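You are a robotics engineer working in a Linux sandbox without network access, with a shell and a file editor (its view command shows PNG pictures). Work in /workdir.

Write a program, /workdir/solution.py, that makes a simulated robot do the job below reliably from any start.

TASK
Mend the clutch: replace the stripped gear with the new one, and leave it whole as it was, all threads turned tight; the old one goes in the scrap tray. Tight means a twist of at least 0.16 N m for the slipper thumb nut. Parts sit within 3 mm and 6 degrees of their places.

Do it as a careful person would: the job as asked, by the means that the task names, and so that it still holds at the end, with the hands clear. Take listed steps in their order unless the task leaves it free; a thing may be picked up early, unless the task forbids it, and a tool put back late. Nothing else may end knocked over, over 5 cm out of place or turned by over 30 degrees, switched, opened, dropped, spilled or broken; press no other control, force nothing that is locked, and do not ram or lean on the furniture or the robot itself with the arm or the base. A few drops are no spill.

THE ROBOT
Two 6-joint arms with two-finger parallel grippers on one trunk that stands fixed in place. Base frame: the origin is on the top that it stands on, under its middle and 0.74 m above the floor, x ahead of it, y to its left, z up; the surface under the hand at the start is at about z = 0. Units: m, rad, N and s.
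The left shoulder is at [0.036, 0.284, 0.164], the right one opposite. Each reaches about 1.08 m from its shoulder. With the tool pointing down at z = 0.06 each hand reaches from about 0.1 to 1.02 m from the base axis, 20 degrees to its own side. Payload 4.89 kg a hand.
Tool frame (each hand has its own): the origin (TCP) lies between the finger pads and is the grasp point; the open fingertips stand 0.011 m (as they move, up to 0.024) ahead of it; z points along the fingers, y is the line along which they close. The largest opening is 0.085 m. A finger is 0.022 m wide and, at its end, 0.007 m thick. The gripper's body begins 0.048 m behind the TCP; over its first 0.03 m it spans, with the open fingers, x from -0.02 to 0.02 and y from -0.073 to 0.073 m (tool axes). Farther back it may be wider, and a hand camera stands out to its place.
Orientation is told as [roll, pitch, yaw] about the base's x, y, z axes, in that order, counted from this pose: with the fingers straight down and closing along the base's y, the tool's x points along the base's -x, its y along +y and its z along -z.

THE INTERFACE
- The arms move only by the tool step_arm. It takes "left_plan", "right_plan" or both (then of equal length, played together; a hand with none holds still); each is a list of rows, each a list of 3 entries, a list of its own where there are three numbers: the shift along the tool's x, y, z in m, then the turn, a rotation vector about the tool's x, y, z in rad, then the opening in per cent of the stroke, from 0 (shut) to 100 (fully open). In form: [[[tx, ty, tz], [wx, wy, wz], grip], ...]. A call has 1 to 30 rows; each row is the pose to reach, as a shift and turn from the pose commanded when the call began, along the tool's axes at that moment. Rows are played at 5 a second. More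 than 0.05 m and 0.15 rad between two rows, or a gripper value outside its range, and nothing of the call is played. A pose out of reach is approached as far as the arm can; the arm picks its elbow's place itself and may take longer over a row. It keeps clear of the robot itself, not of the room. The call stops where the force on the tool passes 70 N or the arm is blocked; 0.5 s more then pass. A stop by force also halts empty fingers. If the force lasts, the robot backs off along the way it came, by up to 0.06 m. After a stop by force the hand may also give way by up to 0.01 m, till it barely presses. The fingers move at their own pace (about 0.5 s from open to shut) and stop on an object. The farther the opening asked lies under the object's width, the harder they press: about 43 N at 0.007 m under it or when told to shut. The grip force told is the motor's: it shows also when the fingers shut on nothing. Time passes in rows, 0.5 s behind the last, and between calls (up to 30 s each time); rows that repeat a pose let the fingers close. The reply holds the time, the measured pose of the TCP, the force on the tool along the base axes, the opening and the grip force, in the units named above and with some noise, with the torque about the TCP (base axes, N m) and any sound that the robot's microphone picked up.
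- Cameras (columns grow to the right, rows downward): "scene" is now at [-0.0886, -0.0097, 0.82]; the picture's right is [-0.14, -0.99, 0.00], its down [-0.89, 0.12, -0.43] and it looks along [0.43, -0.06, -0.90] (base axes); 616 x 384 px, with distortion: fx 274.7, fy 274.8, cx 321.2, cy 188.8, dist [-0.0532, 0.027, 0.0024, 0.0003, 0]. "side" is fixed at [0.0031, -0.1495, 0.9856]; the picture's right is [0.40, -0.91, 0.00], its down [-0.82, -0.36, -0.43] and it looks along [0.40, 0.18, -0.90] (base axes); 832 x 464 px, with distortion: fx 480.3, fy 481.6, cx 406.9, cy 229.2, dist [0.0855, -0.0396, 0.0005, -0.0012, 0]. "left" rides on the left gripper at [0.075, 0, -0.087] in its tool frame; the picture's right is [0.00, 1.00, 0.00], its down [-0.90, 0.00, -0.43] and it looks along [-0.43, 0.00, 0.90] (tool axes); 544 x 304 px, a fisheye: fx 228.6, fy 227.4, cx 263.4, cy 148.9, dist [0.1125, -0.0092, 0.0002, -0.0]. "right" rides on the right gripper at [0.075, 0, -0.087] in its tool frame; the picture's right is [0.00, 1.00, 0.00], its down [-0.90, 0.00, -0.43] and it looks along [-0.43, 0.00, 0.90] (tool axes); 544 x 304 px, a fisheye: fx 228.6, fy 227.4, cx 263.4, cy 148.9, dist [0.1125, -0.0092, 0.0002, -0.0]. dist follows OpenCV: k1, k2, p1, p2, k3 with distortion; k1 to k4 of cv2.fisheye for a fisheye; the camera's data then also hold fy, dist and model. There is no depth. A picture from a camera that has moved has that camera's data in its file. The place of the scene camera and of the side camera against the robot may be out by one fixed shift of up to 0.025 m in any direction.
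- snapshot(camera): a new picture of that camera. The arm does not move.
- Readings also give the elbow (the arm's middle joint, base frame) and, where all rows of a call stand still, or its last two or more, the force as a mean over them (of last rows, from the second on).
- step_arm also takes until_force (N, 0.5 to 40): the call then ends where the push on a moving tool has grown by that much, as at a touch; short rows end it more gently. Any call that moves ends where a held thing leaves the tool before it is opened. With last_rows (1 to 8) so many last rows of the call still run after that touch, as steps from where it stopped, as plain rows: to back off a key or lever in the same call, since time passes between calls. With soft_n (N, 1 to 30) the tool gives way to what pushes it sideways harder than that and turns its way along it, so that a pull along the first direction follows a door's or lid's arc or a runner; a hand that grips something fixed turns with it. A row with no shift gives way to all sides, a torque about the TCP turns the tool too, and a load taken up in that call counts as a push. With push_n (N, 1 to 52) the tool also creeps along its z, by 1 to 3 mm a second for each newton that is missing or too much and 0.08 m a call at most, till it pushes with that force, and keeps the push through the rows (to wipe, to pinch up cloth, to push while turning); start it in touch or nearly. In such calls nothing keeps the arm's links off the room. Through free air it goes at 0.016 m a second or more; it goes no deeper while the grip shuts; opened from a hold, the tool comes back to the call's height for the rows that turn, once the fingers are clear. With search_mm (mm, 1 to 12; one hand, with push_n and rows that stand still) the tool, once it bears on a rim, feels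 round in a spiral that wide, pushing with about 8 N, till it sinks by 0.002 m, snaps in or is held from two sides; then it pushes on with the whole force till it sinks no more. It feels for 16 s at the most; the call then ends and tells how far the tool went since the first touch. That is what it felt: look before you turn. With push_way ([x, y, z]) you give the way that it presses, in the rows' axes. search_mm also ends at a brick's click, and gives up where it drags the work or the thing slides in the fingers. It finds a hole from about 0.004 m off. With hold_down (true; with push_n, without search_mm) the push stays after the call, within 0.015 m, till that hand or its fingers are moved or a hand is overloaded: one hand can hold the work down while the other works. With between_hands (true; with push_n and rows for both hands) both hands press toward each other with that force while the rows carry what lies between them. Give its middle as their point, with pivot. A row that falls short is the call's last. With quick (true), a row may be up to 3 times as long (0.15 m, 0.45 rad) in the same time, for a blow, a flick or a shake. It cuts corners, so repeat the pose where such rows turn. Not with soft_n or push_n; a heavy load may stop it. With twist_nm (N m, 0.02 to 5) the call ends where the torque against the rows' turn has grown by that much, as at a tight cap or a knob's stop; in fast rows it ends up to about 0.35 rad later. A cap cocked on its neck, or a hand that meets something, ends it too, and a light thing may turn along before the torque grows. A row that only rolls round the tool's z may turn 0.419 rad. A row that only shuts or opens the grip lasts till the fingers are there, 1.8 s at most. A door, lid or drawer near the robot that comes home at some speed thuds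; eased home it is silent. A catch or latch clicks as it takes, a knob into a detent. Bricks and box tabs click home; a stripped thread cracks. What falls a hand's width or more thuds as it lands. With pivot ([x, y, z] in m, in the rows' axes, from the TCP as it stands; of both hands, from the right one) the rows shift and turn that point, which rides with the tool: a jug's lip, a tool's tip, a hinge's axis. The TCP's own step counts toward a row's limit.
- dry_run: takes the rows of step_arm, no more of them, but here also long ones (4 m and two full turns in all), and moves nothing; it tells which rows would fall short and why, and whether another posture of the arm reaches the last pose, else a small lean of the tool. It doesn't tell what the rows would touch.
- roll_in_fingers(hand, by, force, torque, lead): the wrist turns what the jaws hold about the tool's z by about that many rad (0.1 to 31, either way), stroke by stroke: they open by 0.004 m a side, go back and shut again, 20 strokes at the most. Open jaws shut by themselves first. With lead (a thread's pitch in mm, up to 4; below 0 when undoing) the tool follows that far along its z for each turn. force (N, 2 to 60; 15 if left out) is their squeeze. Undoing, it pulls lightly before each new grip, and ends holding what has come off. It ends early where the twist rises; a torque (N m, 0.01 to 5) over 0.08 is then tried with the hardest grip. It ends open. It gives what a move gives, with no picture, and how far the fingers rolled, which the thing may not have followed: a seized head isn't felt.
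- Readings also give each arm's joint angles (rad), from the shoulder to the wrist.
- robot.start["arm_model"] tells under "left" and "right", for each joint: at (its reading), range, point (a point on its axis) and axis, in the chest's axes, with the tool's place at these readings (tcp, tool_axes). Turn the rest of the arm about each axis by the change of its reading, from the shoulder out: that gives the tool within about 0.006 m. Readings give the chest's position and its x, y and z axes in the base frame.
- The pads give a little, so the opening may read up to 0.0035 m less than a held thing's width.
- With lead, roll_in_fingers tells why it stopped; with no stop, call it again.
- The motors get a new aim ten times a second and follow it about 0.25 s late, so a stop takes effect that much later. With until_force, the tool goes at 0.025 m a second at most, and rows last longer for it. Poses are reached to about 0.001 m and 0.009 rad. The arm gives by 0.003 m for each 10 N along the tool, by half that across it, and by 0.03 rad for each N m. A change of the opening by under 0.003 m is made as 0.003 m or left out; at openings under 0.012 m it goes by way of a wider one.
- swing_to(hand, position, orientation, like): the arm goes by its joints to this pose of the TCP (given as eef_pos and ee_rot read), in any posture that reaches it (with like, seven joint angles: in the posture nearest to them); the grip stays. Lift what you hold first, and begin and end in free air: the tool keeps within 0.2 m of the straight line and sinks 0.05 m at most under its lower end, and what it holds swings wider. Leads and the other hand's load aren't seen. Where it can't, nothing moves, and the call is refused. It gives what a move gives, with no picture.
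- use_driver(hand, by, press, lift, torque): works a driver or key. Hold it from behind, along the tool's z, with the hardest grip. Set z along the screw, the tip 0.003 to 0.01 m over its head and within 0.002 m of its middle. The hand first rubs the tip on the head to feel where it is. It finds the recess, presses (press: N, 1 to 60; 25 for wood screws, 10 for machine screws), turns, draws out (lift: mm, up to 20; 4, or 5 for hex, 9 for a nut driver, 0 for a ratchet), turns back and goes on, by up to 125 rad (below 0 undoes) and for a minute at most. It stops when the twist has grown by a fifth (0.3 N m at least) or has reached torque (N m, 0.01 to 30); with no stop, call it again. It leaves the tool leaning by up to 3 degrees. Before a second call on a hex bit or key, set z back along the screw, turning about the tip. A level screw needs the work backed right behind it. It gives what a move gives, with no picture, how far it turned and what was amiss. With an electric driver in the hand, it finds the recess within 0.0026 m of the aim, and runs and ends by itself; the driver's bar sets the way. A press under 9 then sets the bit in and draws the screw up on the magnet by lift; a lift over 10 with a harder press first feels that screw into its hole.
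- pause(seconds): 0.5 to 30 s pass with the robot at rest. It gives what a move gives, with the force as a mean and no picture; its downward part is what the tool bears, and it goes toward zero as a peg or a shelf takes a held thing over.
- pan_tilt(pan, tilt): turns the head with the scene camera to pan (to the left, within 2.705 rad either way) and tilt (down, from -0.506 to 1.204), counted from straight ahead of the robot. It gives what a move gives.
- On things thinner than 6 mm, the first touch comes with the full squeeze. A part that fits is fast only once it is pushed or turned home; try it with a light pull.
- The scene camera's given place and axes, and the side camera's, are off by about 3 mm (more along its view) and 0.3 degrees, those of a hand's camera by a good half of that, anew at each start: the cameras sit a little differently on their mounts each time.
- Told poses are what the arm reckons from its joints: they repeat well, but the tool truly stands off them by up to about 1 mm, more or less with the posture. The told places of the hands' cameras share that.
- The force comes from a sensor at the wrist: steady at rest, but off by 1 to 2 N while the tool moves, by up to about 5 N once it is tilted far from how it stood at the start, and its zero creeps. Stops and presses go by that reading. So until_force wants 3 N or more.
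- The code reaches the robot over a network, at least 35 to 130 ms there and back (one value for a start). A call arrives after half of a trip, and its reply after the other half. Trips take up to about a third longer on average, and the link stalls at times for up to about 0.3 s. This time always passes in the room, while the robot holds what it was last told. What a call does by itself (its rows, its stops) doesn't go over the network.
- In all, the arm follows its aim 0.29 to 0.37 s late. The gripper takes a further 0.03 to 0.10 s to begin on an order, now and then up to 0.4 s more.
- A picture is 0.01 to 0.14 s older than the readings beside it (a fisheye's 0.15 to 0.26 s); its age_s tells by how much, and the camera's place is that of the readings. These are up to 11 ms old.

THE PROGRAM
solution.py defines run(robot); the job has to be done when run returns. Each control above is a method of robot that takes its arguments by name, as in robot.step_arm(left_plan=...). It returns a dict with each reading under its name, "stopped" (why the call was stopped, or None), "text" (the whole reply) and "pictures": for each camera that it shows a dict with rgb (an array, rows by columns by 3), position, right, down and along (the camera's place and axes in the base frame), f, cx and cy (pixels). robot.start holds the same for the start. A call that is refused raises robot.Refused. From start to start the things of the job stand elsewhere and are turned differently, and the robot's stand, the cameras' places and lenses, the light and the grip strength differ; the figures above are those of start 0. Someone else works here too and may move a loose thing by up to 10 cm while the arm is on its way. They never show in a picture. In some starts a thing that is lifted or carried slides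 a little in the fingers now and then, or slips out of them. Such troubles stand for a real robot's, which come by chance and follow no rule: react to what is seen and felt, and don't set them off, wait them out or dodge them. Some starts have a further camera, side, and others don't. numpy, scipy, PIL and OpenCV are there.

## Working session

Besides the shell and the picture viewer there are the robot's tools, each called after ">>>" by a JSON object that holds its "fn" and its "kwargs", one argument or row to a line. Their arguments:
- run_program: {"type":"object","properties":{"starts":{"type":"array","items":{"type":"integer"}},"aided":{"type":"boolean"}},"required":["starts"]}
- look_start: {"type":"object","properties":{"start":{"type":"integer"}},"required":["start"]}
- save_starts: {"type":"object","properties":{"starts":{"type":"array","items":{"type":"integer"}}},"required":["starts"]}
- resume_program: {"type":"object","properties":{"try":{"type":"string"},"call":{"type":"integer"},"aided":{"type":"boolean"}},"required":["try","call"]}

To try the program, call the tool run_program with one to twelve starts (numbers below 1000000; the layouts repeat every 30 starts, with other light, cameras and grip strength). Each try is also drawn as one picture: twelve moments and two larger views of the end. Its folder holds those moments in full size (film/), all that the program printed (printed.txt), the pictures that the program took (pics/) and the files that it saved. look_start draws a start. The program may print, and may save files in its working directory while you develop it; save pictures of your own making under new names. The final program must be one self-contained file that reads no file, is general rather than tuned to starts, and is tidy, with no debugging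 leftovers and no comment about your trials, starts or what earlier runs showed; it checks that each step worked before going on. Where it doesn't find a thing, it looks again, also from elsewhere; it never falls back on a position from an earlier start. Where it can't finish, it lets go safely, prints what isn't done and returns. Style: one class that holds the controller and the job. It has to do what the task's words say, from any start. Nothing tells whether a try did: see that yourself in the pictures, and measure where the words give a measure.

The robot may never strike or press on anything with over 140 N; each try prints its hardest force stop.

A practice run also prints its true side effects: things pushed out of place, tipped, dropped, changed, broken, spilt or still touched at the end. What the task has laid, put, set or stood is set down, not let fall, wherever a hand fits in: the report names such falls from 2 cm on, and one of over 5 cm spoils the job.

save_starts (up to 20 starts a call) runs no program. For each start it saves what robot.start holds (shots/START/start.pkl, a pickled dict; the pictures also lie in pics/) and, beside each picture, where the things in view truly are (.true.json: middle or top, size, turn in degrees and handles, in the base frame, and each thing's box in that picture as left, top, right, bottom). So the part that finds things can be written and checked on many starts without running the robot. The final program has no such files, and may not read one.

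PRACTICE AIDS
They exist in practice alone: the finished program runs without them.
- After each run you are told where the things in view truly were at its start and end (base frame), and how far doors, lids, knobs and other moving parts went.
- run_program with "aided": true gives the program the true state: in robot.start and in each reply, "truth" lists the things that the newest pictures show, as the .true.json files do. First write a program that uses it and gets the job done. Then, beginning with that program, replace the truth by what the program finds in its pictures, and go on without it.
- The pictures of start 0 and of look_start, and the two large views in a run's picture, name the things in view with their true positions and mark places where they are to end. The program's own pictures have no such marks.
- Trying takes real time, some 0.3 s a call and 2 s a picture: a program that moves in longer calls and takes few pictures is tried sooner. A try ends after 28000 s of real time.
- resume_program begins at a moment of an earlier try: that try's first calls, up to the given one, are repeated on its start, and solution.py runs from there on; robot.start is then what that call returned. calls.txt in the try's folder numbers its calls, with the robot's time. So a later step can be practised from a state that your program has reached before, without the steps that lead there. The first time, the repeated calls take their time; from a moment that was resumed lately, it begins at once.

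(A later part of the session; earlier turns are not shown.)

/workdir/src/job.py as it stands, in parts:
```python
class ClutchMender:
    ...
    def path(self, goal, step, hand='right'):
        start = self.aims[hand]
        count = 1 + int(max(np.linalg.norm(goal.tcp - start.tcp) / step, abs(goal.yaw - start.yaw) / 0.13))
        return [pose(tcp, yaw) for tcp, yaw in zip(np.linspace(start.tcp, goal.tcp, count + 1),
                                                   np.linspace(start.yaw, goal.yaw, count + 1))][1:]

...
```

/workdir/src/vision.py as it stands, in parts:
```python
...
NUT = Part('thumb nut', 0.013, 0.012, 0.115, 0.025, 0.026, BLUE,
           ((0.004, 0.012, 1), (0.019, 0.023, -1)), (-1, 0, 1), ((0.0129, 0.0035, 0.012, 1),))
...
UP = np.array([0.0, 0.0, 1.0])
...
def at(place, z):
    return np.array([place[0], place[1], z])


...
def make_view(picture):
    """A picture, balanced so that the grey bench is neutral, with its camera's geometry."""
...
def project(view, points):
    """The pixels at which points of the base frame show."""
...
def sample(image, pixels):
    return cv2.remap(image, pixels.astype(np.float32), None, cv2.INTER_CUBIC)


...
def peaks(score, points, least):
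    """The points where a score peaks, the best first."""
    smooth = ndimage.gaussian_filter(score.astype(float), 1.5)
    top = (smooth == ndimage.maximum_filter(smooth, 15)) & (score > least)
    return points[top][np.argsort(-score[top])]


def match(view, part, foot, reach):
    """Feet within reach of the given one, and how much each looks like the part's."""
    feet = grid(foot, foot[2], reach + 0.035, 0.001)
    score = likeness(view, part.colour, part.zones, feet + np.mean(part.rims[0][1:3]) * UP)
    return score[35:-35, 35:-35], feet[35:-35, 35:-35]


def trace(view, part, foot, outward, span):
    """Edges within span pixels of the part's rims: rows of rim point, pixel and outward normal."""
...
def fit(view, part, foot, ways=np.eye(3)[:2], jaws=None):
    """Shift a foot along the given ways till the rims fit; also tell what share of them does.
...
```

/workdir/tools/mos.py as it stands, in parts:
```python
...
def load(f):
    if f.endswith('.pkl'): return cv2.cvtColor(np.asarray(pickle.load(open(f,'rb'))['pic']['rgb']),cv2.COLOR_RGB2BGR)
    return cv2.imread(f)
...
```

```bash
cd /workdir && cat src/job.py
```

```text
class ClutchMender:
    """Drives the arms and does the job. A step that didn't work raises RuntimeError."""

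    def __init__(self, robot):
        self.robot = robot
        self.readings = robot.start
        self.aims = {hand: self.measured(hand) for hand in ('left', 'right')}
        self.opening = WIDEST
        tcp, _, axes = self.measured()
        self.camera = (robot.start['pictures']['right']['position'] - tcp) @ axes
        self.mounts = {'right': np.zeros(6), 'scene': np.zeros(6)}
        self.shaft = None      # Where the shaft stands.
        self.yaw = 0.0         # The yaw at which the fingers pass on both sides of the pinion.
        self.tray = None       # Where the scrap tray was last seen.
        self.cells = None      # A grid over the bench,
        self.heights = None    # the heights of the fixed things on it,
        self.taken = None      # and where the small loose things lie.
        self.feet = {}         # Where the parts were last seen or let go.
        self.held = None       # The part in the fingers,
        self.in_hand = None    # and its foot in the tool's axes.

    # Moving

    def call(self, control, **arguments):
        """Use a control and tell why it stopped."""
        self.readings = getattr(self.robot, control)(**arguments)
        return self.readings['stopped'] or ''

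    def measured(self, hand='right'):
        angles, joints = self.readings[hand + '_ee_rot'], self.readings[hand + '_joint angles']
        wound = (joints[0] - joints[-1]) * (1 if hand == 'right' else -1)
        yaw = angles[2] + 2 * np.pi * round((wound - angles[2]) / (2 * np.pi))
        return Pose(np.array(self.readings[hand + '_eef_pos']), yaw,
                    Rotation.from_euler('xyz', angles).as_matrix() * (-1, 1, -1))

    def path(self, goal, step, hand='right'):
        start = self.aims[hand]
        count = 1 + int(max(np.linalg.norm(goal.tcp - start.tcp) / step, abs(goal.yaw - start.yaw) / 0.13))
        return [pose(tcp, yaw) for tcp, yaw in zip(np.linspace(start.tcp, goal.tcp, count + 1),
                                                   np.linspace(start.yaw, goal.yaw, count + 1))][1:]

    def rows(self, poses, hand='right'):
        tcp, _, axes = self.aims[hand]
        return [[((p.tcp - tcp) @ axes).tolist(), Rotation.from_matrix(axes.T @ p.axes).as_rotvec().tolist(),
                 100 * self.opening / WIDEST] for p in poses]

    def play(self, poses, hand='right', **options):
        """Go through the poses. True if a touch ended that."""
        for first in range(0, len(poses), 30):
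            some = poses[first:first + 30]
            stop = self.call('step_arm', **{hand + '_plan': self.rows(some, hand)}, **options)
            touched = 'as much as was asked' in stop
            if touched:
                self.aims[hand] = pose(at(some[-1].tcp, self.measured(hand).tcp[2]), some[-1].yaw)
            else:
                self.aims[hand] = self.measured(hand) if stop else some[-1]
            self.check_hold()
            if touched:
                return True
            if stop:
                raise RuntimeError(f'the arm stopped: {stop}')
        return False

    def move(self, tcp, yaw=None, step=0.04, hand='right'):
        """Go straight through free air. True if the tool got as near as its motors' steps allow."""
        goal = pose(tcp, self.aims[hand].yaw if yaw is None else yaw)
        self.play(self.path(goal, step, hand) + [goal], hand)
        reached = self.measured(hand)
        if np.linalg.norm(reached.tcp - goal.tcp) > 0.01:
            self.aims[hand] = reached
            raise RuntimeError('a place is out of reach')
        # The motors aim in steps of 1 mm and half a degree, so only whole steps can be made up.
        shift = np.round((reached.tcp - goal.tcp) / 0.00115) * 0.001
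        turn = np.round(Rotation.from_matrix(reached.axes @ goal.axes.T).as_rotvec() / 0.011) * np.radians(0.5)
        self.aims[hand] = Pose(goal.tcp + shift, goal.yaw, Rotation.from_rotvec(turn).as_matrix() @ goal.axes)
        return not (shift.any() or turn.any())

    def settle(self, tcp):
        """Go there exactly."""
        for _ in range(3):
            if self.move(tcp, step=0.02):
                return

    def lower(self, z, force=5, step=0.0015):
        """Go straight down. True if the tool touched something on the way."""
        tcp, yaw, _ = self.aims['right']
        return self.play(self.path(pose(at(tcp, z), yaw), step), until_force=force)

    def rise(self, z=TRAVEL, step=0.04):
        tcp = self.aims['right'].tcp
        if tcp[2] < z - 0.002:
            self.move(at(tcp, z), step=step)

    def hover(self, place, z=TRAVEL, yaws=None, down_to=TRAVEL):
        """Go over a place, with the first of the yaws at which the arm reaches it. False if none does."""
        self.rise(z)
        level = np.clip(self.aims['right'].tcp[2], z, max(z, SURVEY))
        for yaw in self.yaws_near(self.yaw) if yaws is None else yaws:
            way = self.path(pose(at(place, level), yaw), 0.04)[::-2][::-1] + [pose(at(place, down_to), yaw)]
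            if 'fall short' not in self.robot.dry_run(right_plan=self.rows(way))['text']:
                self.move(at(place, level), yaw)
                if level > z + 0.002:
                    self.move(at(place, z))
                return True
        return False

    def over_shaft(self):
        if not self.hover(self.shaft, yaws=[self.yaw]):
            raise RuntimeError('the shaft is out of reach')

    @staticmethod
    def yaws_near(yaw):
        """The yaws that the wrist allows, the nearest first."""
        turns = sorted(np.arange(-20, 21) * np.pi / 10, key=abs)
        return [yaw + turn for turn in turns if YAW_RANGE[0] < yaw + turn < YAW_RANGE[1]]

    def grip(self, opening):
        self.opening = opening
        self.play([self.aims['right']] * 2)

    def fold_left_arm(self):
        """Swing the left arm round its base, out of the picture and out of the right arm's way."""
        self.move(at(self.aims['left'].tcp - (0.05, 0, 0), 0.5), hand='left')
        for angle in np.linspace(0, -2, 5):
            self.move(Rotation.from_euler('z', angle).apply((0.2, -0.134, 0.6)) + (0.06, 0.42, 0), angle, hand='left')

    def stand_aside(self):
        """Take the right arm out of the scene camera's view of the bench."""
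        self.rise(SURVEY + 0.04)
        self.move((0.4, -0.25, 0.45), 0)

    # Seeing

    def look(self, camera='right'):
        self.call('pause', seconds=0.5)  # A picture lags behind the readings.
        view = make_view(self.robot.snapshot(camera=camera)['pictures'][camera])
        if camera == 'right':
            tcp, _, axes = self.measured()
            view.eye = tcp + axes @ self.camera
        return remount(view, self.mounts[camera])

    def look_below(self):
        """Look, and note what lies on the bench under the hand."""
        view = self.look()
        under = apart(self.cells, self.measured().tcp) < (0.045 if self.held else 0.08)
        self.taken[under] = (tint(view, ANY_COLOUR, self.cells + 0.008 * UP) > 0.5)[under]
        return view

    def views_of(self, place):
        """Views of a place from above, from other sides, of the whole bench and round the clutch."""
        for z, yaw in ((TRAVEL, self.yaw), (SURVEY, 0), (SURVEY, np.pi)):
            if self.hover(place, z, self.yaws_near(yaw)):
                yield self.look()
        self.stand_aside()
        yield self.look('scene')
        for shift in ((0.1, 0.2), (0.1, 0), (0.1, -0.2)):
            if self.hover(self.shaft + shift, SURVEY):
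                yield self.look()

    def on_map(self, layer, points):
        """A map's values under some points."""
        index = (points[..., :2] - self.cells[0, 0, :2]) / spacing(self.cells)
        return ndimage.map_coordinates(layer, np.moveaxis(index, -1, 0), order=1, mode='nearest')

    def room(self, blocked):
        """How far each cell is from the blocked ones; below zero among them."""
        distance = ndimage.distance_transform_edt
        return spacing(self.cells) * (distance(~blocked) - distance(blocked))

    def free_yaws(self, part, foot):
        """Yaws at which to take or leave a part, those with the most room for the hand first."""
        others = self.taken & (apart(self.cells, foot) > part.radius + 0.005)
        heights = np.maximum(self.heights, 0.015 * others)
        half = (part.width + GAP) / 2
        yaws = np.array(self.yaws_near(self.yaw))
        score = -0.001 * np.abs(yaws - self.yaw)
        # Fingers, links, body and camera: height over the fingertips, and extent along x and y.
        for z, back, front, side in ((0.001, -0.011, 0.011, half + 0.009), (0.035, -0.014, 0.014, half + 0.03),
                                     (0.06, -0.02, 0.02, 0.07), (0.08, 0, 0.1, 0.03)):
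            room = self.room(heights > foot[2] + z)
            points = np.mgrid[back:front:9j, -side:side:15j].reshape(2, -1).T
            score += [min(self.on_map(room, foot + points @ pose(foot, yaw).axes.T[:2]).min(), 0.012)
                      for yaw in yaws]
        return yaws[np.argsort(-score)]

    def find_clutch(self):
        """Find the clutch, and map the bench round it."""
        self.fold_left_arm()
        for pan in (0, 0.5, -0.5):
            self.stand_aside()
            self.call('pan_tilt', pan=pan, tilt=1.2)
            scene = self.look('scene')
            for guess in find_clutches(scene, (0.35, 0), 0.55)[:3]:
                if not self.hover(guess + (0.06, 0, 0), SURVEY, [0]):
                    continue
                above = self.look()
                for place in find_clutches(above, guess, 0.1)[:1]:
                    self.measure_shaft(above, at(place, NUT.seat))
                    self.mounts['scene'][:3] += scene.axes @ (at(self.shaft, 0) - guess)
                    scene.eye += at(self.shaft, 0) - guess
                    self.map_bench(scene, above)
                    return
        raise RuntimeError('the clutch is nowhere to be seen')

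    def measure_shaft(self, above, foot):
        """Look at the nut from three sides: that gives the shaft's place and the hand camera's."""
        views = [above]
        for z, yaw in ((0.2, 0), (0.155, 0), (0.155, np.pi), (0.155, np.pi / 2)):
            self.move(at(foot, z), yaw)
            views.append(self.look())
        feet = [sight(view, NUT, foot, 0.01) for view in views]
        if not all(feet):
            raise RuntimeError('the nut does not show on the shaft')
        self.shaft, mount, miss = calibrate(views, [seen[0] for seen in feet])
        if miss > 1.5:
            raise RuntimeError('the views of the nut disagree')
        self.mounts['right'] += mount

    def map_bench(self, scene, above):
        self.cells = grid(self.shaft, 0, 0.4, 0.002)
        offsets = self.cells[..., :2] - self.shaft
        distance = apart(self.cells, self.shaft)
        motor_plate = tint(above, BLUE, self.cells + OLD_GEAR.seat * UP) * (distance > 0.028) * (distance < 0.06)
        away = -np.tensordot(motor_plate, offsets)
        heading = np.arctan2(away[1], away[0])
        self.yaw = heading % np.pi
        along, across = np.moveaxis(offsets @ Rotation.from_euler('z', heading).as_matrix()[:2, :2], -1, 0)
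        base = (np.abs(along - 0.008) < 0.073) & (np.abs(across) < 0.04)
        gearbox = (np.abs(along - 0.005) < 0.056) & (np.abs(across) < 0.028)
        self.heights = np.select([distance < NUT.radius, gearbox, base], [SHAFT_TOP, PLATE.seat, 0.006],
                                 map_heights(scene, self.cells) * (distance > 0.11))
        self.taken = tint(scene, ANY_COLOUR, self.cells + 0.008 * UP) > 0.5
        self.tray = find_tray(scene, self.shaft, 0.5)
        spares = self.sight_on_bench(scene, NEW_GEAR, at(self.shaft, PEG_SEAT), 0.4)
        self.feet[NEW_GEAR] = spares[0] if spares else at(self.shaft, PEG_SEAT)

    def sight_on_bench(self, view, part, near, reach):
        """Where the part shows, leaving out what is on the clutch or printed on a leaflet."""
        def in_the_open(foot):
            ray = np.linspace(foot + 0.02 * UP, view.eye, 200)
            return np.all(self.on_map(self.heights, ray) < ray[:, 2])

        return [foot for foot in sight(view, part, near, reach) if in_the_open(foot)]

    def find(self, part):
        """Find a loose part, and end over it."""
        def guesses():
            yield last
            for view in self.views_of(last):
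                yield from self.sight_on_bench(view, part, last, view.eye[2] / 2)[:3]

        last = self.feet[part]
        for guess in guesses():
            if self.hover(guess):
                for foot in self.sight_on_bench(self.look_below(), part, guess, 0.02):
                    self.feet[part] = foot
                    return foot
        raise RuntimeError(f'the {part.name} is nowhere to be seen')

    def look_at_tray(self):
        """Find the tray from straight above; the camera sits beside the fingers."""
        if self.tray is not None and self.hover(self.tray - 0.05 * pose(UP, self.yaw).axes[:2, 0]):
            view = self.look()
            self.tray = find_tray(view, self.tray, 0.2)
            if self.tray is not None:
                return view
        for view in self.views_of(self.measured().tcp):
            self.tray = find_tray(view, self.shaft, 0.5)
            if self.tray is not None:
                raise RuntimeError('the scrap tray is not where it was')
        raise RuntimeError('the scrap tray is nowhere to be seen')

    # Handling

    def held_foot(self):
        tcp, _, axes = self.measured()
        return tcp + axes @ self.in_hand

    def check_hold(self):
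        if self.held and self.readings['right_gripper_width'] < self.held.width - 0.005:
            part, self.held = self.held, None
            self.feet[part] = at(self.held_foot(), 0)
            raise RuntimeError(f'the {part.name} slipped out of the fingers')

    def has_slid(self, view):
        """Whether the held part shows elsewhere in the fingers than where it was gripped."""
        axes, foot = self.measured().axes, self.held_foot()
        seen, share = fit(view, self.held, foot, axes.T[:1], axes.T[1])
        return share < 0.4 or np.linalg.norm(seen - foot) > 0.002

    def seize(self, part, foot):
        """Come down round a part with open fingers, and grip it."""
        self.settle(foot + (part.hold + 0.02) * UP)
        self.lower(foot[2] + part.hold, step=0.002)
        if self.measured().tcp[2] > foot[2] + part.hold + 0.003:
            raise RuntimeError(f'the fingers met something beside the {part.name}')
        self.grip(part.width - 0.008)
        if abs(self.readings['right_gripper_width'] - part.width) > 0.003:
            self.grip(part.width + GAP)
            raise RuntimeError(f'the fingers missed the {part.name}')
        tcp, _, axes = self.measured()
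        self.held, self.in_hand = part, (foot - tcp) @ axes * (1, 0, 1)

    def pick_up(self, part):
        self.opening = part.width + GAP
        foot = self.find(part)
        if not self.hover(foot, yaws=self.free_yaws(part, foot), down_to=foot[2] + part.hold):
            raise RuntimeError(f'the {part.name} is out of reach')
        if self.lower(foot[2] + part.hold + 0.04, 6, 0.005):
            raise RuntimeError(f'the hand met something over the {part.name}')
        seen = sight(self.look(), part, foot, 0.008)
        if not seen or apart(seen[0], foot) > 0.004:
            raise RuntimeError(f'the {part.name} has moved')
        self.seize(part, seen[0])
        self.taken &= apart(self.cells, foot) > part.radius + 0.005
        self.rise(foot[2] + part.hold + 0.02, 0.005)

    def pull_off(self, part):
        """Take a part off the shaft. False if it isn't there."""
        self.opening = part.width + GAP
        self.over_shaft()
        height = height_on_shaft(self.look(), part, self.shaft)
        if height is None:
            self.feet.setdefault(part, at(self.shaft, 0))
            return False
        self.seize(part, at(self.shaft, part.seat + (height if height > 0.004 else 0)))
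        if part is NUT:
            self.unscrew()
        self.rise(SHAFT_TOP + part.hold + 0.008, 0.004)
        return True

    def roll(self, way, **options):
        """Turn the nut by about two turns, on (1) or off (-1), and tell why that stopped."""
        stop = self.call('roll_in_fingers', hand='right', by=25 * way, lead=PITCH_MM * way, force=30, **options)
        self.aims['right'] = self.measured()
        return stop

    def unscrew(self):
        for _ in range(5):
            if 'come off' in self.roll(-1):
                return
        self.let_go()
        raise RuntimeError('the nut did not come off')

    def let_go(self):
        part, self.held = self.held, None
        self.feet[part] = at(self.held_foot(), 0)
        self.grip(part.width + GAP - 0.003)
        self.rise(self.aims['right'].tcp[2] + 0.02, 0.01)
        self.rise()

    def set_down(self, floor):
        """Lower the held part till it stands at that height, and leave it."""
        part = self.held
        z = floor + self.in_hand[2]
        if not self.lower(z + 0.015, 5, 0.005):
            self.lower(z - 0.006, 3)
        if self.held_foot()[2] > floor + 0.01:
            raise RuntimeError(f'something is under the {part.name}')
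        self.let_go()
        self.feet[part][2] = floor

    def park(self):
        """Stand the held part on a free patch of the bench beyond the clutch."""
        part = self.held
        for _ in range(4):
            room = self.room(self.taken | (self.heights > 0))
            score = np.minimum(room, 0.045) - 0.06 * apart(self.cells, self.shaft)
            spots = peaks(np.where(self.cells[..., 0] > self.shaft[0], score, -1), self.cells, 0)
            spot = next((spot for spot in spots[:8]
                         if self.hover(spot, yaws=self.free_yaws(part, spot)[:3], down_to=part.hold)), None)
            if spot is None:
                break
            self.look_below()
            if not self.taken[apart(self.cells, spot) < part.radius + 0.01].any():
                self.set_down(0)
                return
        raise RuntimeError(f'there is no free place for the {part.name}')

    def feel_for_hole(self):
        self.call('step_arm', right_plan=self.rows([self.aims['right']] * 3), push_n=8, search_mm=3)
        self.aims['right'] = self.measured()
        self.check_hold()

    def slip_on(self, rest):
        """Lead the held part down the shaft to where it comes to rest, and leave it."""
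        part = self.held
        self.over_shaft()
        if not self.has_slid(self.look()):
            self.settle(at(self.shaft, SHAFT_TOP + 0.005) - self.measured().axes @ self.in_hand)
            for _ in range(4):
                self.lower(rest + self.in_hand[2] - 0.004)
                if self.held_foot()[2] < min(rest + 0.003, (rest + SHAFT_TOP) / 2):
                    self.let_go()
                    return
                self.feel_for_hole()
            self.rise(step=0.004)
        self.park()
        raise RuntimeError(f'the {part.name} needs a new grip')

    # The job

    def lay_aside(self, part):
        if self.held or self.pull_off(part):
            self.park()
        self.find(part)

    def scrap(self, gear):
        if not (self.held or self.pull_off(gear)):
            self.pick_up(gear)
        self.look_at_tray()
        if not self.hover(self.tray, down_to=gear.hold):
            raise RuntimeError('the scrap tray is out of reach')
        self.set_down(TRAY_FLOOR)
        view = self.look_at_tray()
        if not sight(view, gear, at(self.tray, TRAY_FLOOR), 0.035):
            raise RuntimeError(f'the {gear.name} is not in the scrap tray')

    def fit_on(self, part):
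        rest = THREAD if part is NUT else 0
        if not self.held and not (apart(self.feet[part], self.shaft) < 0.01 and self.pull_off(part)):
            self.pick_up(part)
        self.slip_on(part.seat + rest)
        self.over_shaft()
        height = height_on_shaft(self.look(), part, self.shaft)
        if height is None or height > rest + 0.005:
            raise RuntimeError(f'the {part.name} is not in its place')

    def screw_on(self, nut):
        self.fit_on(nut)
        self.settle(at(self.shaft, nut.seat + THREAD + nut.hold))
        tight = any('torque asked' in self.roll(1, torque=TIGHT) for _ in range(5))
        self.grip(nut.width + GAP)
        self.over_shaft()
        height = height_on_shaft(self.look(), nut, self.shaft)
        if not tight or height is None or height > 0.002:
            raise RuntimeError('the nut did not turn tight on the coil')

    def attempt(self, step, *arguments):
        """Do a step, starting over from a safe height where it goes wrong. True once it worked."""
        for _ in range(6):
            try:
                self.rise(step=0.01)
                step(*arguments)
                return True
            except (RuntimeError, self.robot.Refused) as trouble:
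                print(f'Trouble: {trouble}.')
        return False

    def withdraw(self):
        if self.held:
            self.park()
        self.stand_aside()

    def mend(self):
        steps = [('find the clutch', self.find_clutch)]
        steps += [(f'take off the {part.name}', self.lay_aside, part) for part in (NUT, COIL, PLATE)]
        steps += [('scrap the stripped gear', self.scrap, OLD_GEAR)]
        steps += [(f'put on the {part.name}', self.fit_on, part) for part in (NEW_GEAR, PLATE, COIL)]
        steps += [('screw the thumb nut tight', self.screw_on, NUT)]
        while steps and self.attempt(*steps[0][1:]):
            steps.pop(0)
        if not self.attempt(self.withdraw):
            steps.append(('draw the hand back',))
        print('Not done: ' + ', '.join(step[0] for step in steps) + '.' if steps else 'The clutch is mended.')


def run(robot):
    ClutchMender(robot).mend()
```

```bash
cd /workdir && cat src/dev.py; cat tools/build.sh; cat tools/sum.sh; ls tools runs | head -120
```

```text
# ---------------------------------------------------------------- practice logging only
import sys, pickle, time, traceback
np.set_printoptions(precision=4, suppress=True, linewidth=200)
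NAMES = {'new gear': NEW_GEAR, 'stripped gear': OLD_GEAR, 'pressure plate': PLATE, 'slipper coil': COIL, 'slipper thumb nut': NUT,
         'scrap tray': None, 'gear board': None, 'clutch board': None}
def short(x):
    if isinstance(x, Part): return x.name
    if isinstance(x, SimpleNamespace): return 'view'
    if isinstance(x, (float, np.floating)): return f'{x:.4f}'
    if isinstance(x, (list, tuple)): return '[' + ' '.join(short(v) for v in x[:4]) + ']'
    if isinstance(x, np.ndarray): return str(x.ravel()[:4])
    return str(x)
class Spy:
    def __init__(s, robot):
        s.r = robot; s.start = robot.start; s.Refused = robot.Refused; s.n = 0; s.T = {}; s.last = robot.start; s.m = None; s.rel = None; s.truth(robot.start); s.fmax = 0
    def truth(s, r):
        for t in r.get('truth') or []:
            n = t['name']
            if n in NAMES and 'centre' in t:
                o = s.T.get(n); s.T[n] = t
                if s.m and s.m.held is not None and NAMES[n] is s.m.held:
                    R = Rotation.from_euler('xyz', s.last['right_ee_rot']).as_matrix() * (-1, 1, -1)
                    rel = np.r_[(np.array(t['centre']) - s.last['right_eef_pos']) @ R * 1000, t['tilt']]
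                    if s.rel is None or s.rel[0] != n: s.rel = (n, rel)
                    if np.abs(rel - s.rel[1]).max() > 1.9: print('   ', s.n, 'INHAND', n, s.rel[1].round(1), '->', rel.round(1), 't', s.last['clock']); s.rel = (n, rel)
                elif o and (np.abs(np.array(o['centre']) - t['centre']).max() > 0.0025 or abs(o['tilt'] - t['tilt']) > 3):
                    print('   ', s.n, 'MOVED', n, o['centre'], '->', t['centre'], t['yaw'], t['tilt'], 't', s.last['clock'], 'hand', s.last['right_eef_pos'])
        if s.m and s.m.held is None: s.rel = None
    def __getattr__(s, name):
        def f(**k):
            r = getattr(s.r, name)(**k); s.n += 1
            if 'right_eef_pos' in r: s.last = r
            ex = [l for l in r['text'].split('\n') if not l.startswith(('left', 'right', 'chest', 'head', 'clock', 'taken', 'strokes', 'every row')) and 'as much as was asked' not in l and 'mean' not in l]
            if ex: print('   ', s.n, name, ' | '.join(ex)[:330], 't', s.last['clock'])
            s.truth(r)
            if name == 'snapshot':
                pickle.dump({'pic': r['pictures'][k['camera']], 'truth': dict(s.T), 'last': {a: b for a, b in s.last.items() if a not in ('pictures', 'truth')},
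                             'state': {a: getattr(s.m, a) for a in ('camera', 'mounts', 'shaft', 'yaw', 'in_hand')}}, open(f'{s.n:03d}.pkl', 'wb'))
            return r
        return f
def logged(f, name, spy, skip=0):
    def g(*a, **k):
        out = f(*a, **k); L = spy.last
        more = f"| tcp {L['right_eef_pos']} F {L['right_ft_force']} w {L['right_gripper_width']}" if name in ('lower', 'seize', 'feel_for_hole', 'roll') else ''
        if name in ('seize', 'slip_on', 'screw_on', 'park'): more += f" in_hand {spy.m.in_hand} " + str([(t['centre'], t['yaw'], t['tilt']) for n, t in spy.T.items() if NAMES[n] is not None and NAMES[n] is (a[1] if len(a) > 1 else None)])
        if name == 'map_bench': more = f"shaft {spy.m.shaft} yaw {spy.m.yaw:.2f} mount {spy.m.mounts['right']} tray {spy.m.tray} new {spy.m.feet[NEW_GEAR]}"
        print(spy.n, name, *[short(x) for x in a[skip:]], '->', short(out), more); return out
    return g
def instrument(robot):
    spy = Spy(robot)
    for n in LOGGED:
        if hasattr(ClutchMender, n): setattr(ClutchMender, n, logged(getattr(ClutchMender, n), n, spy, 1))
        elif n in globals(): globals()[n] = logged(globals()[n], n, spy)
    plain = fit
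    def fit2(view, part, foot, *a, **k):
        out = plain(view, part, foot, *a, **k)
        if len(a) > 1: print(spy.n, 'in-hand fit', part.name, ((out[0] - foot) @ spy.m.measured().axes * 1e3).round(2), round(out[1], 2))
        return out
    globals()['fit'] = fit2
    spy.m = ClutchMender(spy)
    return spy
LOGGED = 'lower seize feel_for_hole roll slip_on screw_on park map_bench find free_yaws sight height_on_shaft calibrate find_tray'.split()
def run(robot):
    out = sys.stdout; sys.stdout = open('log.txt', 'w', buffering=1)
    spy = instrument(robot)
    try: globals().get('experiment', ClutchMender.mend)(spy.m)
    except Exception: traceback.print_exc(file=sys.stdout)
    for n, t in spy.T.items():
        if NAMES[n]: print('END', n, t['centre'], t['yaw'], t['tilt'])
    print('CLOCK', spy.last['clock'], 'calls', spy.n)
    sys.stdout = out
    print(' '.join(l.strip()[:90] for l in open('log.txt') if l.startswith(('Trouble', 'Not done', 'The clutch', 'Traceback')))[:500])
#!/bin/bash
# build.sh [dev [extra.py]] : solution.py = vision + job (+ practice logging)
cd /workdir; cat src/vision.py src/job.py > solution.py
[ "$1" = dev ] && cat src/dev.py $2 >> solution.py
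python3 -c "import solution" && wc -l solution.py
#!/bin/bash
cd /workdir; for d in "$@"; do echo "== $d $(tail -1 $d/log.txt)"; grep -E "INHAND|MOVED|Trouble|Not done|Traceback|Error|feel_for_hole|sound|heard|thud" $d/log.txt | grep -v "MOVED slipper thumb nut \[.*0.12.\] -> \[.*0.12.\] [-0-9.]* [0-3] " | cut -c1-190 | head -${N:-14}; done
runs:
003_start0
004_start0
005_start0
006_start0
007_start0
008_start0
009_start0
010_start0
011_start19
012_start19
013_start0
014_start1
014_start10
014_start13
014_start18
014_start19
014_start9
015_start11
015_start12
015_start14
015_start15
015_start16
015_start2
015_start3
015_start4
015_start5
015_start6
015_start7
015_start8
016_start14
016_start18
016_start19
016_start2
017_start17
017_start20
017_start21
017_start22
017_start23
017_start24
017_start25
017_start26
017_start27
017_start28
017_start29
017_start40

tools:
aided.py
base.py
build.sh
cam.py
col.py
drymap.py
e1.py
e2.py
e3.py
e4.py
e5.py
e6.py
e7.py
mos.py
sum.sh
t1.py
t2.py
t3.py
t4.py
t5.py
t6.py
vis.py
zo.py
```

```bash
cd /workdir && ls runs/017_start25 runs/017_start17 | head -80; head -40 runs/017_start25/log.txt; cat tools/t6.py | head -60; cat tools/mos.py; cat tools/zo.py
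```

```text
runs/017_start17:
010.pkl
014.pkl
019.pkl
023.pkl
028.pkl
032.pkl
043.pkl
047.pkl
052.pkl
056.pkl
061.pkl
065.pkl
078.pkl
082.pkl
085.pkl
088.pkl
091.pkl
094.pkl
108.pkl
112.pkl
115.pkl
118.pkl
121.pkl
124.pkl
calls.txt
film
film.png
log.txt
pics
printed.txt
solution.py

runs/017_start25:
010.pkl
014.pkl
017.pkl
020.pkl
023.pkl
026.pkl
040.pkl
044.pkl
047.pkl
050.pkl
053.pkl
056.pkl
070.pkl
074.pkl
077.pkl
080.pkl
083.pkl
086.pkl
098.pkl
102.pkl
105.pkl
108.pkl
111.pkl
114.pkl
calls.txt
film
film.png
log.txt
pics
printed.txt
solution.py
26 sight view thumb nut [ 0.244 -0.002  0.115] 0.0100 -> [[ 0.2432 -0.0025  0.115 ]] 
26 sight view thumb nut [ 0.244 -0.002  0.115] 0.0100 -> [[ 0.2408 -0.0022  0.115 ]] 
26 sight view thumb nut [ 0.244 -0.002  0.115] 0.0100 -> [] 
26 sight view thumb nut [ 0.244 -0.002  0.115] 0.0100 -> [] 
26 sight view thumb nut [ 0.244 -0.002  0.115] 0.0100 -> [] 
Trouble: the nut does not show on the shaft.
Trouble: a place is out of reach.
56 sight view thumb nut [ 0.244 -0.002  0.115] 0.0100 -> [[ 0.2432 -0.0025  0.115 ]] 
56 sight view thumb nut [ 0.244 -0.002  0.115] 0.0100 -> [[ 0.2407 -0.002   0.115 ]] 
56 sight view thumb nut [ 0.244 -0.002  0.115] 0.0100 -> [] 
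56 sight view thumb nut [ 0.244 -0.002  0.115] 0.0100 -> [] 
56 sight view thumb nut [ 0.244 -0.002  0.115] 0.0100 -> [] 
Trouble: the nut does not show on the shaft.
Trouble: a place is out of reach.
86 sight view thumb nut [ 0.244 -0.002  0.115] 0.0100 -> [[ 0.2432 -0.0025  0.115 ]] 
86 sight view thumb nut [ 0.244 -0.002  0.115] 0.0100 -> [[ 0.2407 -0.0023  0.115 ]] 
86 sight view thumb nut [ 0.244 -0.002  0.115] 0.0100 -> [] 
86 sight view thumb nut [ 0.244 -0.002  0.115] 0.0100 -> [] 
86 sight view thumb nut [ 0.244 -0.002  0.115] 0.0100 -> [] 
Trouble: the nut does not show on the shaft.
114 sight view thumb nut [ 0.244 -0.002  0.115] 0.0100 -> [[ 0.2434 -0.0023  0.115 ]] 
114 sight view thumb nut [ 0.244 -0.002  0.115] 0.0100 -> [[ 0.2405 -0.0021  0.115 ]] 
114 sight view thumb nut [ 0.244 -0.002  0.115] 0.0100 -> [] 
114 sight view thumb nut [ 0.244 -0.002  0.115] 0.0100 -> [] 
114 sight view thumb nut [ 0.244 -0.002  0.115] 0.0100 -> [] 
Trouble: the nut does not show on the shaft.
Not done: find the clutch, take off the thumb nut, take off the coil, take off the pressure plate, scrap the stripped gear, put on the new gear, put on the pressure plate, put on the coil, screw the thumb nut tight.
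END new gear [0.186, 0.172, 0.02] -90.0 0
END pressure plate [0.24, 0.0, 0.093] -90.0 0
END slipper coil [0.24, 0.0, 0.107] -90.0 0
END slipper thumb nut [0.24, 0.0, 0.121] -90.0 0
END stripped gear [0.24, 0.0, 0.083] -90.0 0
CLOCK 173.5 calls 117
import sys,glob,pickle,time; sys.path.insert(0,'src')
from vision import *
from collections import defaultdict
np.set_printoptions(precision=2,suppress=True,linewidth=200)
N={'nut':('slipper thumb nut',NUT),'coil':('slipper coil',COIL),'plate':('pressure plate',PLATE),'stripped':('stripped gear',OLD_GEAR),'new':('new gear',NEW_GEAR)}
ld=lambda f: pickle.load(open(f,'rb'))
def mv(x):
    v=make_view(x['pic']); R=Rotation.from_euler('xyz',x['last']['right_ee_rot']).as_matrix()*(-1,1,-1); v.eye=x['last']['right_eef_pos']+R@[.075,0,-.087]; return v
St=defaultdict(list)
for d in sorted(glob.glob('runs/01[45]*')):
    if d.endswith('19'): continue
    D=[ld(f) for f in sorted(glob.glob(d+'/*cal.pkl'))+glob.glob(d+'/*overview.pkl')]
    S=np.array(D[0]['truth']['stripped gear']['centre'][:2]); V=[mv(x) for x in D]
    s,m,res=calibrate(V,[fit(v,NUT,np.r_[S,.115])[0] for v in V]); St['S err'].append([*(s-S)*1e3,res])
    for f in sorted(glob.glob(d+'/*.pkl')):
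        tag=f.split('/')[-1][4:-4].split('_')
        if tag[-1] not in('hi','lo'): continue
        x=ld(f); v=remount(mv(x),m); n,P=N[tag[0]]; C=np.array(x['truth'][n]['centre'])-[0,0,P.height/2]
        if C[2]<.05:
            sc,ft=match(v,P,C,.13); near=apart(ft,C)<.006; k=np.unravel_index(np.where(near,sc,-9).argmax(),sc.shape); p,q=fit(v,P,ft[k])
            far=np.where((apart(ft,C)>.03),sc,-9); k2=np.unravel_index(far.argmax(),sc.shape)
            St[f'loose {tag[0]} {tag[1]}'].append([sc[k],q,apart(ft[k],C)*1e3,apart(p,C)*1e3,far.max(),fit(v,P,ft[k2])[1]])
        elif tag[1]=='hi':
            for key,(n,P) in N.items():
                on=x['truth'].get(n,{'centre':[0,0,1]})['centre'][2]>.05
                if on and key!=tag[0]: continue
                ft=at(s,P.seat); p,q=fit(v,P,ft,UP[None])
                St[f'shaft {key} {on}'].append([match(v,P,ft,.001)[0].max(),q,(p[2]-P.seat)*1e3,max(match(v,P,at(s,z),.001)[0].max() for z in np.arange(P.seat,.126,.009))])
for k,v in sorted(St.items()):
    v=np.array(v); print(k.ljust(22),len(v),*[np.percentile(c,[0,50,100]) for c in v.T])
import sys, pickle, cv2, numpy as np, os
def load(f):
    if f.endswith('.pkl'): return cv2.cvtColor(np.asarray(pickle.load(open(f,'rb'))['pic']['rgb']),cv2.COLOR_RGB2BGR)
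    return cv2.imread(f)
def mos(files,out,scale=1,cols=2,crop=None,rot=False):
    ims=[]
    for f in files:
        im=load(f) if isinstance(f,str) else f
        if crop: im=im[crop[1]:crop[3],crop[0]:crop[2]]
        if rot: im=im[::-1,::-1]
        im=cv2.resize(im,None,fx=scale,fy=scale,interpolation=cv2.INTER_CUBIC)
        if isinstance(f,str): cv2.putText(im,os.path.basename(f)[:-4],(4,14),0,0.5,(0,255,255),1)
        ims.append(im)
    while len(ims)%cols: ims.append(np.zeros_like(ims[0]))
    cv2.imwrite(out,np.vstack([np.hstack(ims[i:i+cols]) for i in range(0,len(ims),cols)]))
if __name__=='__main__':
    out,scale,cols,crop=sys.argv[1:5]
    mos(sys.argv[5:],out,float(scale),int(cols),None if crop=='-' else list(map(int,crop.split(','))))
import sys,glob; sys.path.insert(0,'tools')
from cam import *
N={'nut':'slipper thumb nut','coil':'slipper coil','plate':'pressure plate','stripped':'stripped gear','new':'new gear'}
def crop(f,half=40,scale=3.3,name=None):
    c=L(f); t=f.split('/')[-1][4:-4]; k=name or t.split('_')[0]; n=N.get(k,N['nut'])
    if 'gear' in n: half*=1.6; scale/=1.6
    im=zoom(c,np.array(c.truth[n]['centre']),half,scale); im=cv2.resize(im,(264,264))
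    cv2.putText(im,f.split('start')[-1][:-4],(2,12),0,0.45,(0,255,255),1); return im
if __name__=='__main__':
    grid([crop(f) for f in sys.argv[3:]],int(sys.argv[2]),sys.argv[1])
```

```bash
cd /workdir && cat > tools/t7.py <<'EOF'
import sys, pickle, glob
sys.path.insert(0,'/workdir/src')
import numpy as np
from vision import *
np.set_printoptions(precision=4, suppress=True, linewidth=200)
for f in sorted(glob.glob('runs/017_start25/*.pkl'))[:7]:
    d = pickle.load(open(f,'rb'))
    v = make_view(d['pic'])
    T = d['truth']['slipper thumb nut']
    foot = at(T['centre'], NUT.seat)
    sc, feet = match(v, NUT, foot, 0.01)
    pk = peaks(sc, feet, .55)
    print(f, d['last']['right_eef_pos'], d['last']['right_ee_rot'], T['centre'], 'max', sc.max().round(2), 'peaks', pk, [fit(v,NUT,p) for p in pk[:2]], fit(v, NUT, foot))
EOF
python3 tools/t7.py
```

```text
runs/017_start25/010.pkl [0.3996, -0.2499, 0.4501] [-0.002, 0.0, 0.0] [0.24, 0.0, 0.121] max 0.62 peaks [[0.25  0.01  0.115]] [(array([0.2474, 0.0169, 0.115 ]), np.float64(1.0))] (array([0.2444, 0.0003, 0.115 ]), np.float64(0.28888888888888886))
runs/017_start25/014.pkl [0.3077, 0.0156, 0.3002] [0.0, -0.002, 0.0] [0.24, 0.0, 0.121] max 0.84 peaks [[ 0.244 -0.002  0.115]] [(array([ 0.2436, -0.0022,  0.115 ]), np.float64(1.0))] (array([ 0.2436, -0.0022,  0.115 ]), np.float64(1.0))
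runs/017_start25/017.pkl [0.2442, -0.0019, 0.2006] [0.0, -0.002, 0.0] [0.24, 0.0, 0.121] max 0.99 peaks [[ 0.242 -0.002  0.115]] [(array([ 0.2405, -0.0018,  0.115 ]), np.float64(1.0))] (array([ 0.2405, -0.0018,  0.115 ]), np.float64(1.0))
runs/017_start25/020.pkl [0.2443, -0.0026, 0.1551] [0.0, -0.002, 0.0] [0.24, 0.0, 0.121] max 1.0 peaks [[ 0.241 -0.002  0.115]] [(array([ 0.2401, -0.0018,  0.115 ]), np.float64(0.4666666666666667))] (array([ 0.2401, -0.0018,  0.115 ]), np.float64(0.4666666666666667))
runs/017_start25/023.pkl [0.2442, -0.0013, 0.155] [-0.002, 0.0, 3.14] [0.24, 0.0, 0.121] max 1.0 peaks [[0.241 0.    0.115]] [(array([0.2426, 0.0007, 0.115 ]), np.float64(0.45555555555555555))] (array([0.2426, 0.0007, 0.115 ]), np.float64(0.4666666666666667))
runs/017_start25/026.pkl [0.2441, -0.0018, 0.1548] [-0.005, -0.004, 1.571] [0.24, 0.0, 0.121] max 1.0 peaks [[ 0.242 -0.001  0.115]] [(array([ 0.2421, -0.0019,  0.115 ]), np.float64(0.6111111111111112))] (array([ 0.2421, -0.0019,  0.115 ]), np.float64(0.6222222222222222))
runs/017_start25/040.pkl [0.3997, -0.2502, 0.4501] [0.0, -0.002, 0.002] [0.24, 0.0, 0.121] max 0.62 peaks [[0.25  0.01  0.115]] [(array([0.2474, 0.0169, 0.115 ]), np.float64(1.0))] (array([0.2438, 0.0006, 0.115 ]), np.float64(0.2777777777777778))
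```

```bash
cd /workdir && cat > tools/draw.py <<'EOF'
import sys, pickle, glob
sys.path.insert(0,'/workdir/src')
import numpy as np
from vision import *
np.set_printoptions(precision=4, suppress=True, linewidth=200)
ld=lambda f: pickle.load(open(f,'rb'))
def drawfit(d, v, part, foot, half=45, size=400):
    ang=np.linspace(0,2*np.pi,90,endpoint=False); out=np.c_[np.cos(ang),np.sin(ang),0*ang]
    e=trace(v,part,foot,out,2.5)
    c=project(v,foot+part.height/2*UP); x0,y0=(c-half).round().astype(int); s=size/(2*half)
    im=cv2.cvtColor(np.asarray(d['pic']['rgb']),cv2.COLOR_RGB2BGR)
    im=cv2.copyMakeBorder(im,200,200,200,200,0)[y0+200:y0+200+2*half,x0+200:x0+200+2*half]
    im=cv2.resize(im,(size,size),interpolation=cv2.INTER_CUBIC)
    P=lambda p:tuple(int(round(q)) for q in ((p-(x0,y0)+.5)*s-.5))
    for r in e:
        cv2.circle(im,P(project(v,foot+r[:3])),1,(0,255,0),-1); cv2.circle(im,P(r[3:5]),1,(0,255,255),-1)
    res=np.sum((project(v,foot+e[:,:3])-e[:,3:5])*e[:,5:],1)
    return im,res
if __name__=='__main__':
    ims=[]
    for f in ['runs/017_start25/020.pkl','runs/017_start25/023.pkl','runs/017_start24/020.pkl']:
        d=ld(f); v=make_view(d['pic']); foot=at(d['truth']['slipper thumb nut']['centre'],NUT.seat)
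        foot,sh=fit(v,NUT,foot); im,res=drawfit(d,v,NUT,foot); ims.append(im); print(f,sh,res.mean(),res.std(),v.focal)
    cv2.imwrite('/tmp/a.png',np.hstack(ims))
EOF
python3 tools/draw.py
```

```text
runs/017_start25/020.pkl 0.4666666666666667 1.0724384193968337 0.48931727553417403 [228.6 227.4]
runs/017_start25/023.pkl 0.4666666666666667 1.0736623158580967 0.5657232486859823 [228.6 227.4]
runs/017_start24/020.pkl 1.0 0.23833132381793562 0.1634853398558325 [228.6 227.4]
```

View /tmp/a.png

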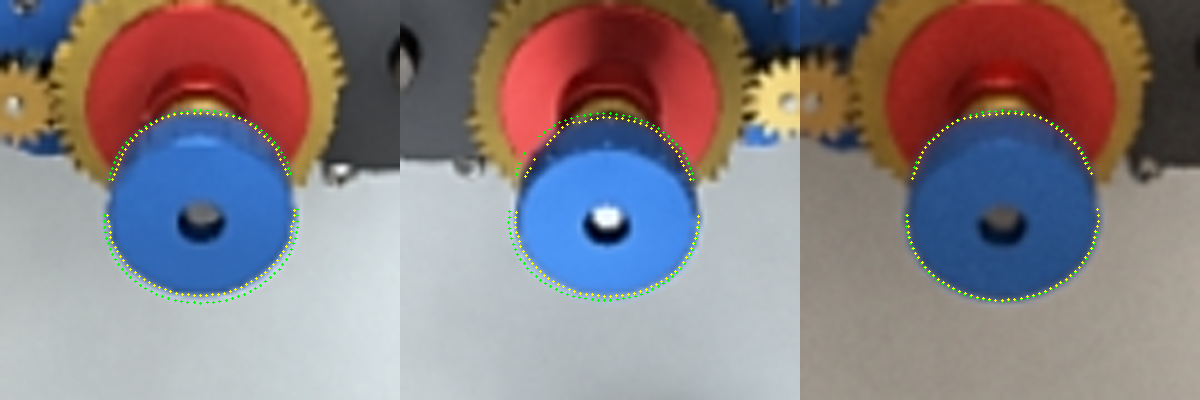

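```bash
cd /workdir && cat runs/017_start17/log.txt | head -30; python3 tools/mos.py /tmp/a.png 1 3 - runs/017_start17/0{14,23,82,85,88,91}.pkl; python3 - <<'EOF'
import sys; sys.path.insert(0,'tools')
from draw import *
d=ld('runs/017_start17/014.pkl'); v=make_view(d['pic']); S=np.array(d['truth']['slipper thumb nut']['centre'])
raw=np.asarray(d['pic']['rgb'],np.float32)
for n,r,z in (('nut',.008,.127),('plate',.016,.091),('gear',.0225,.087),('bench',.15,0)):
    ang=np.linspace(0,2*np.pi,8,endpoint=False); P=at(S,z)+r*np.c_[np.cos(ang),np.sin(ang),0*ang]
    px=project(v,P[None]); print(n,np.median(sample(raw,px)[0],0),np.median(sample(v.hsv,px)[0],0))
EOF
```

```text
Trouble: the clutch is nowhere to be seen.
Trouble: the clutch is nowhere to be seen.
Trouble: a place is out of reach.
94 sight view thumb nut [0.24  0.    0.115] 0.0100 -> [] 
94 sight view thumb nut [0.24  0.    0.115] 0.0100 -> [[0.2396 0.     0.115 ]] 
94 sight view thumb nut [0.24  0.    0.115] 0.0100 -> [[0.2398 0.0003 0.115 ]] 
94 sight view thumb nut [0.24  0.    0.115] 0.0100 -> [[ 0.2407 -0.0002  0.115 ]] 
94 sight view thumb nut [0.24  0.    0.115] 0.0100 -> [[ 0.2399 -0.0002  0.115 ]] 
Trouble: the nut does not show on the shaft.
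Trouble: a place is out of reach.
124 sight view thumb nut [0.24  0.    0.115] 0.0100 -> [] 
124 sight view thumb nut [0.24  0.    0.115] 0.0100 -> [[0.2399 0.0004 0.115 ]] 
124 sight view thumb nut [0.24  0.    0.115] 0.0100 -> [[0.2398 0.0001 0.115 ]] 
124 sight view thumb nut [0.24  0.    0.115] 0.0100 -> [[ 0.2408 -0.0001  0.115 ]] 
124 sight view thumb nut [0.24  0.    0.115] 0.0100 -> [[ 0.2399 -0.0003  0.115 ]] 
Trouble: the nut does not show on the shaft.
Not done: find the clutch, take off the thumb nut, take off the coil, take off the pressure plate, scrap the stripped gear, put on the new gear, put on the pressure plate, put on the coil, screw the thumb nut tight.
END new gear [0.214, 0.163, 0.02] -69.0 0
END pressure plate [0.24, 0.0, 0.093] -90.0 0
END slipper coil [0.24, 0.0, 0.107] -90.0 0
END slipper thumb nut [0.24, 0.0, 0.121] -90.0 0
END stripped gear [0.24, 0.0, 0.083] -90.0 0
CLOCK 173.2 calls 127
nut [172.6071 254.9895 254.8195] [180.2831   0.2862   1.3096]
plate [240.0829 182.4182 202.0144] [224.9588   0.2612   1.3065]
gear [221.2444 190.4434 120.0711] [35.5234  0.4536  1.1946]
bench [170.4599 167.0323 147.8674] [46.0568  0.0042  0.9279]
```

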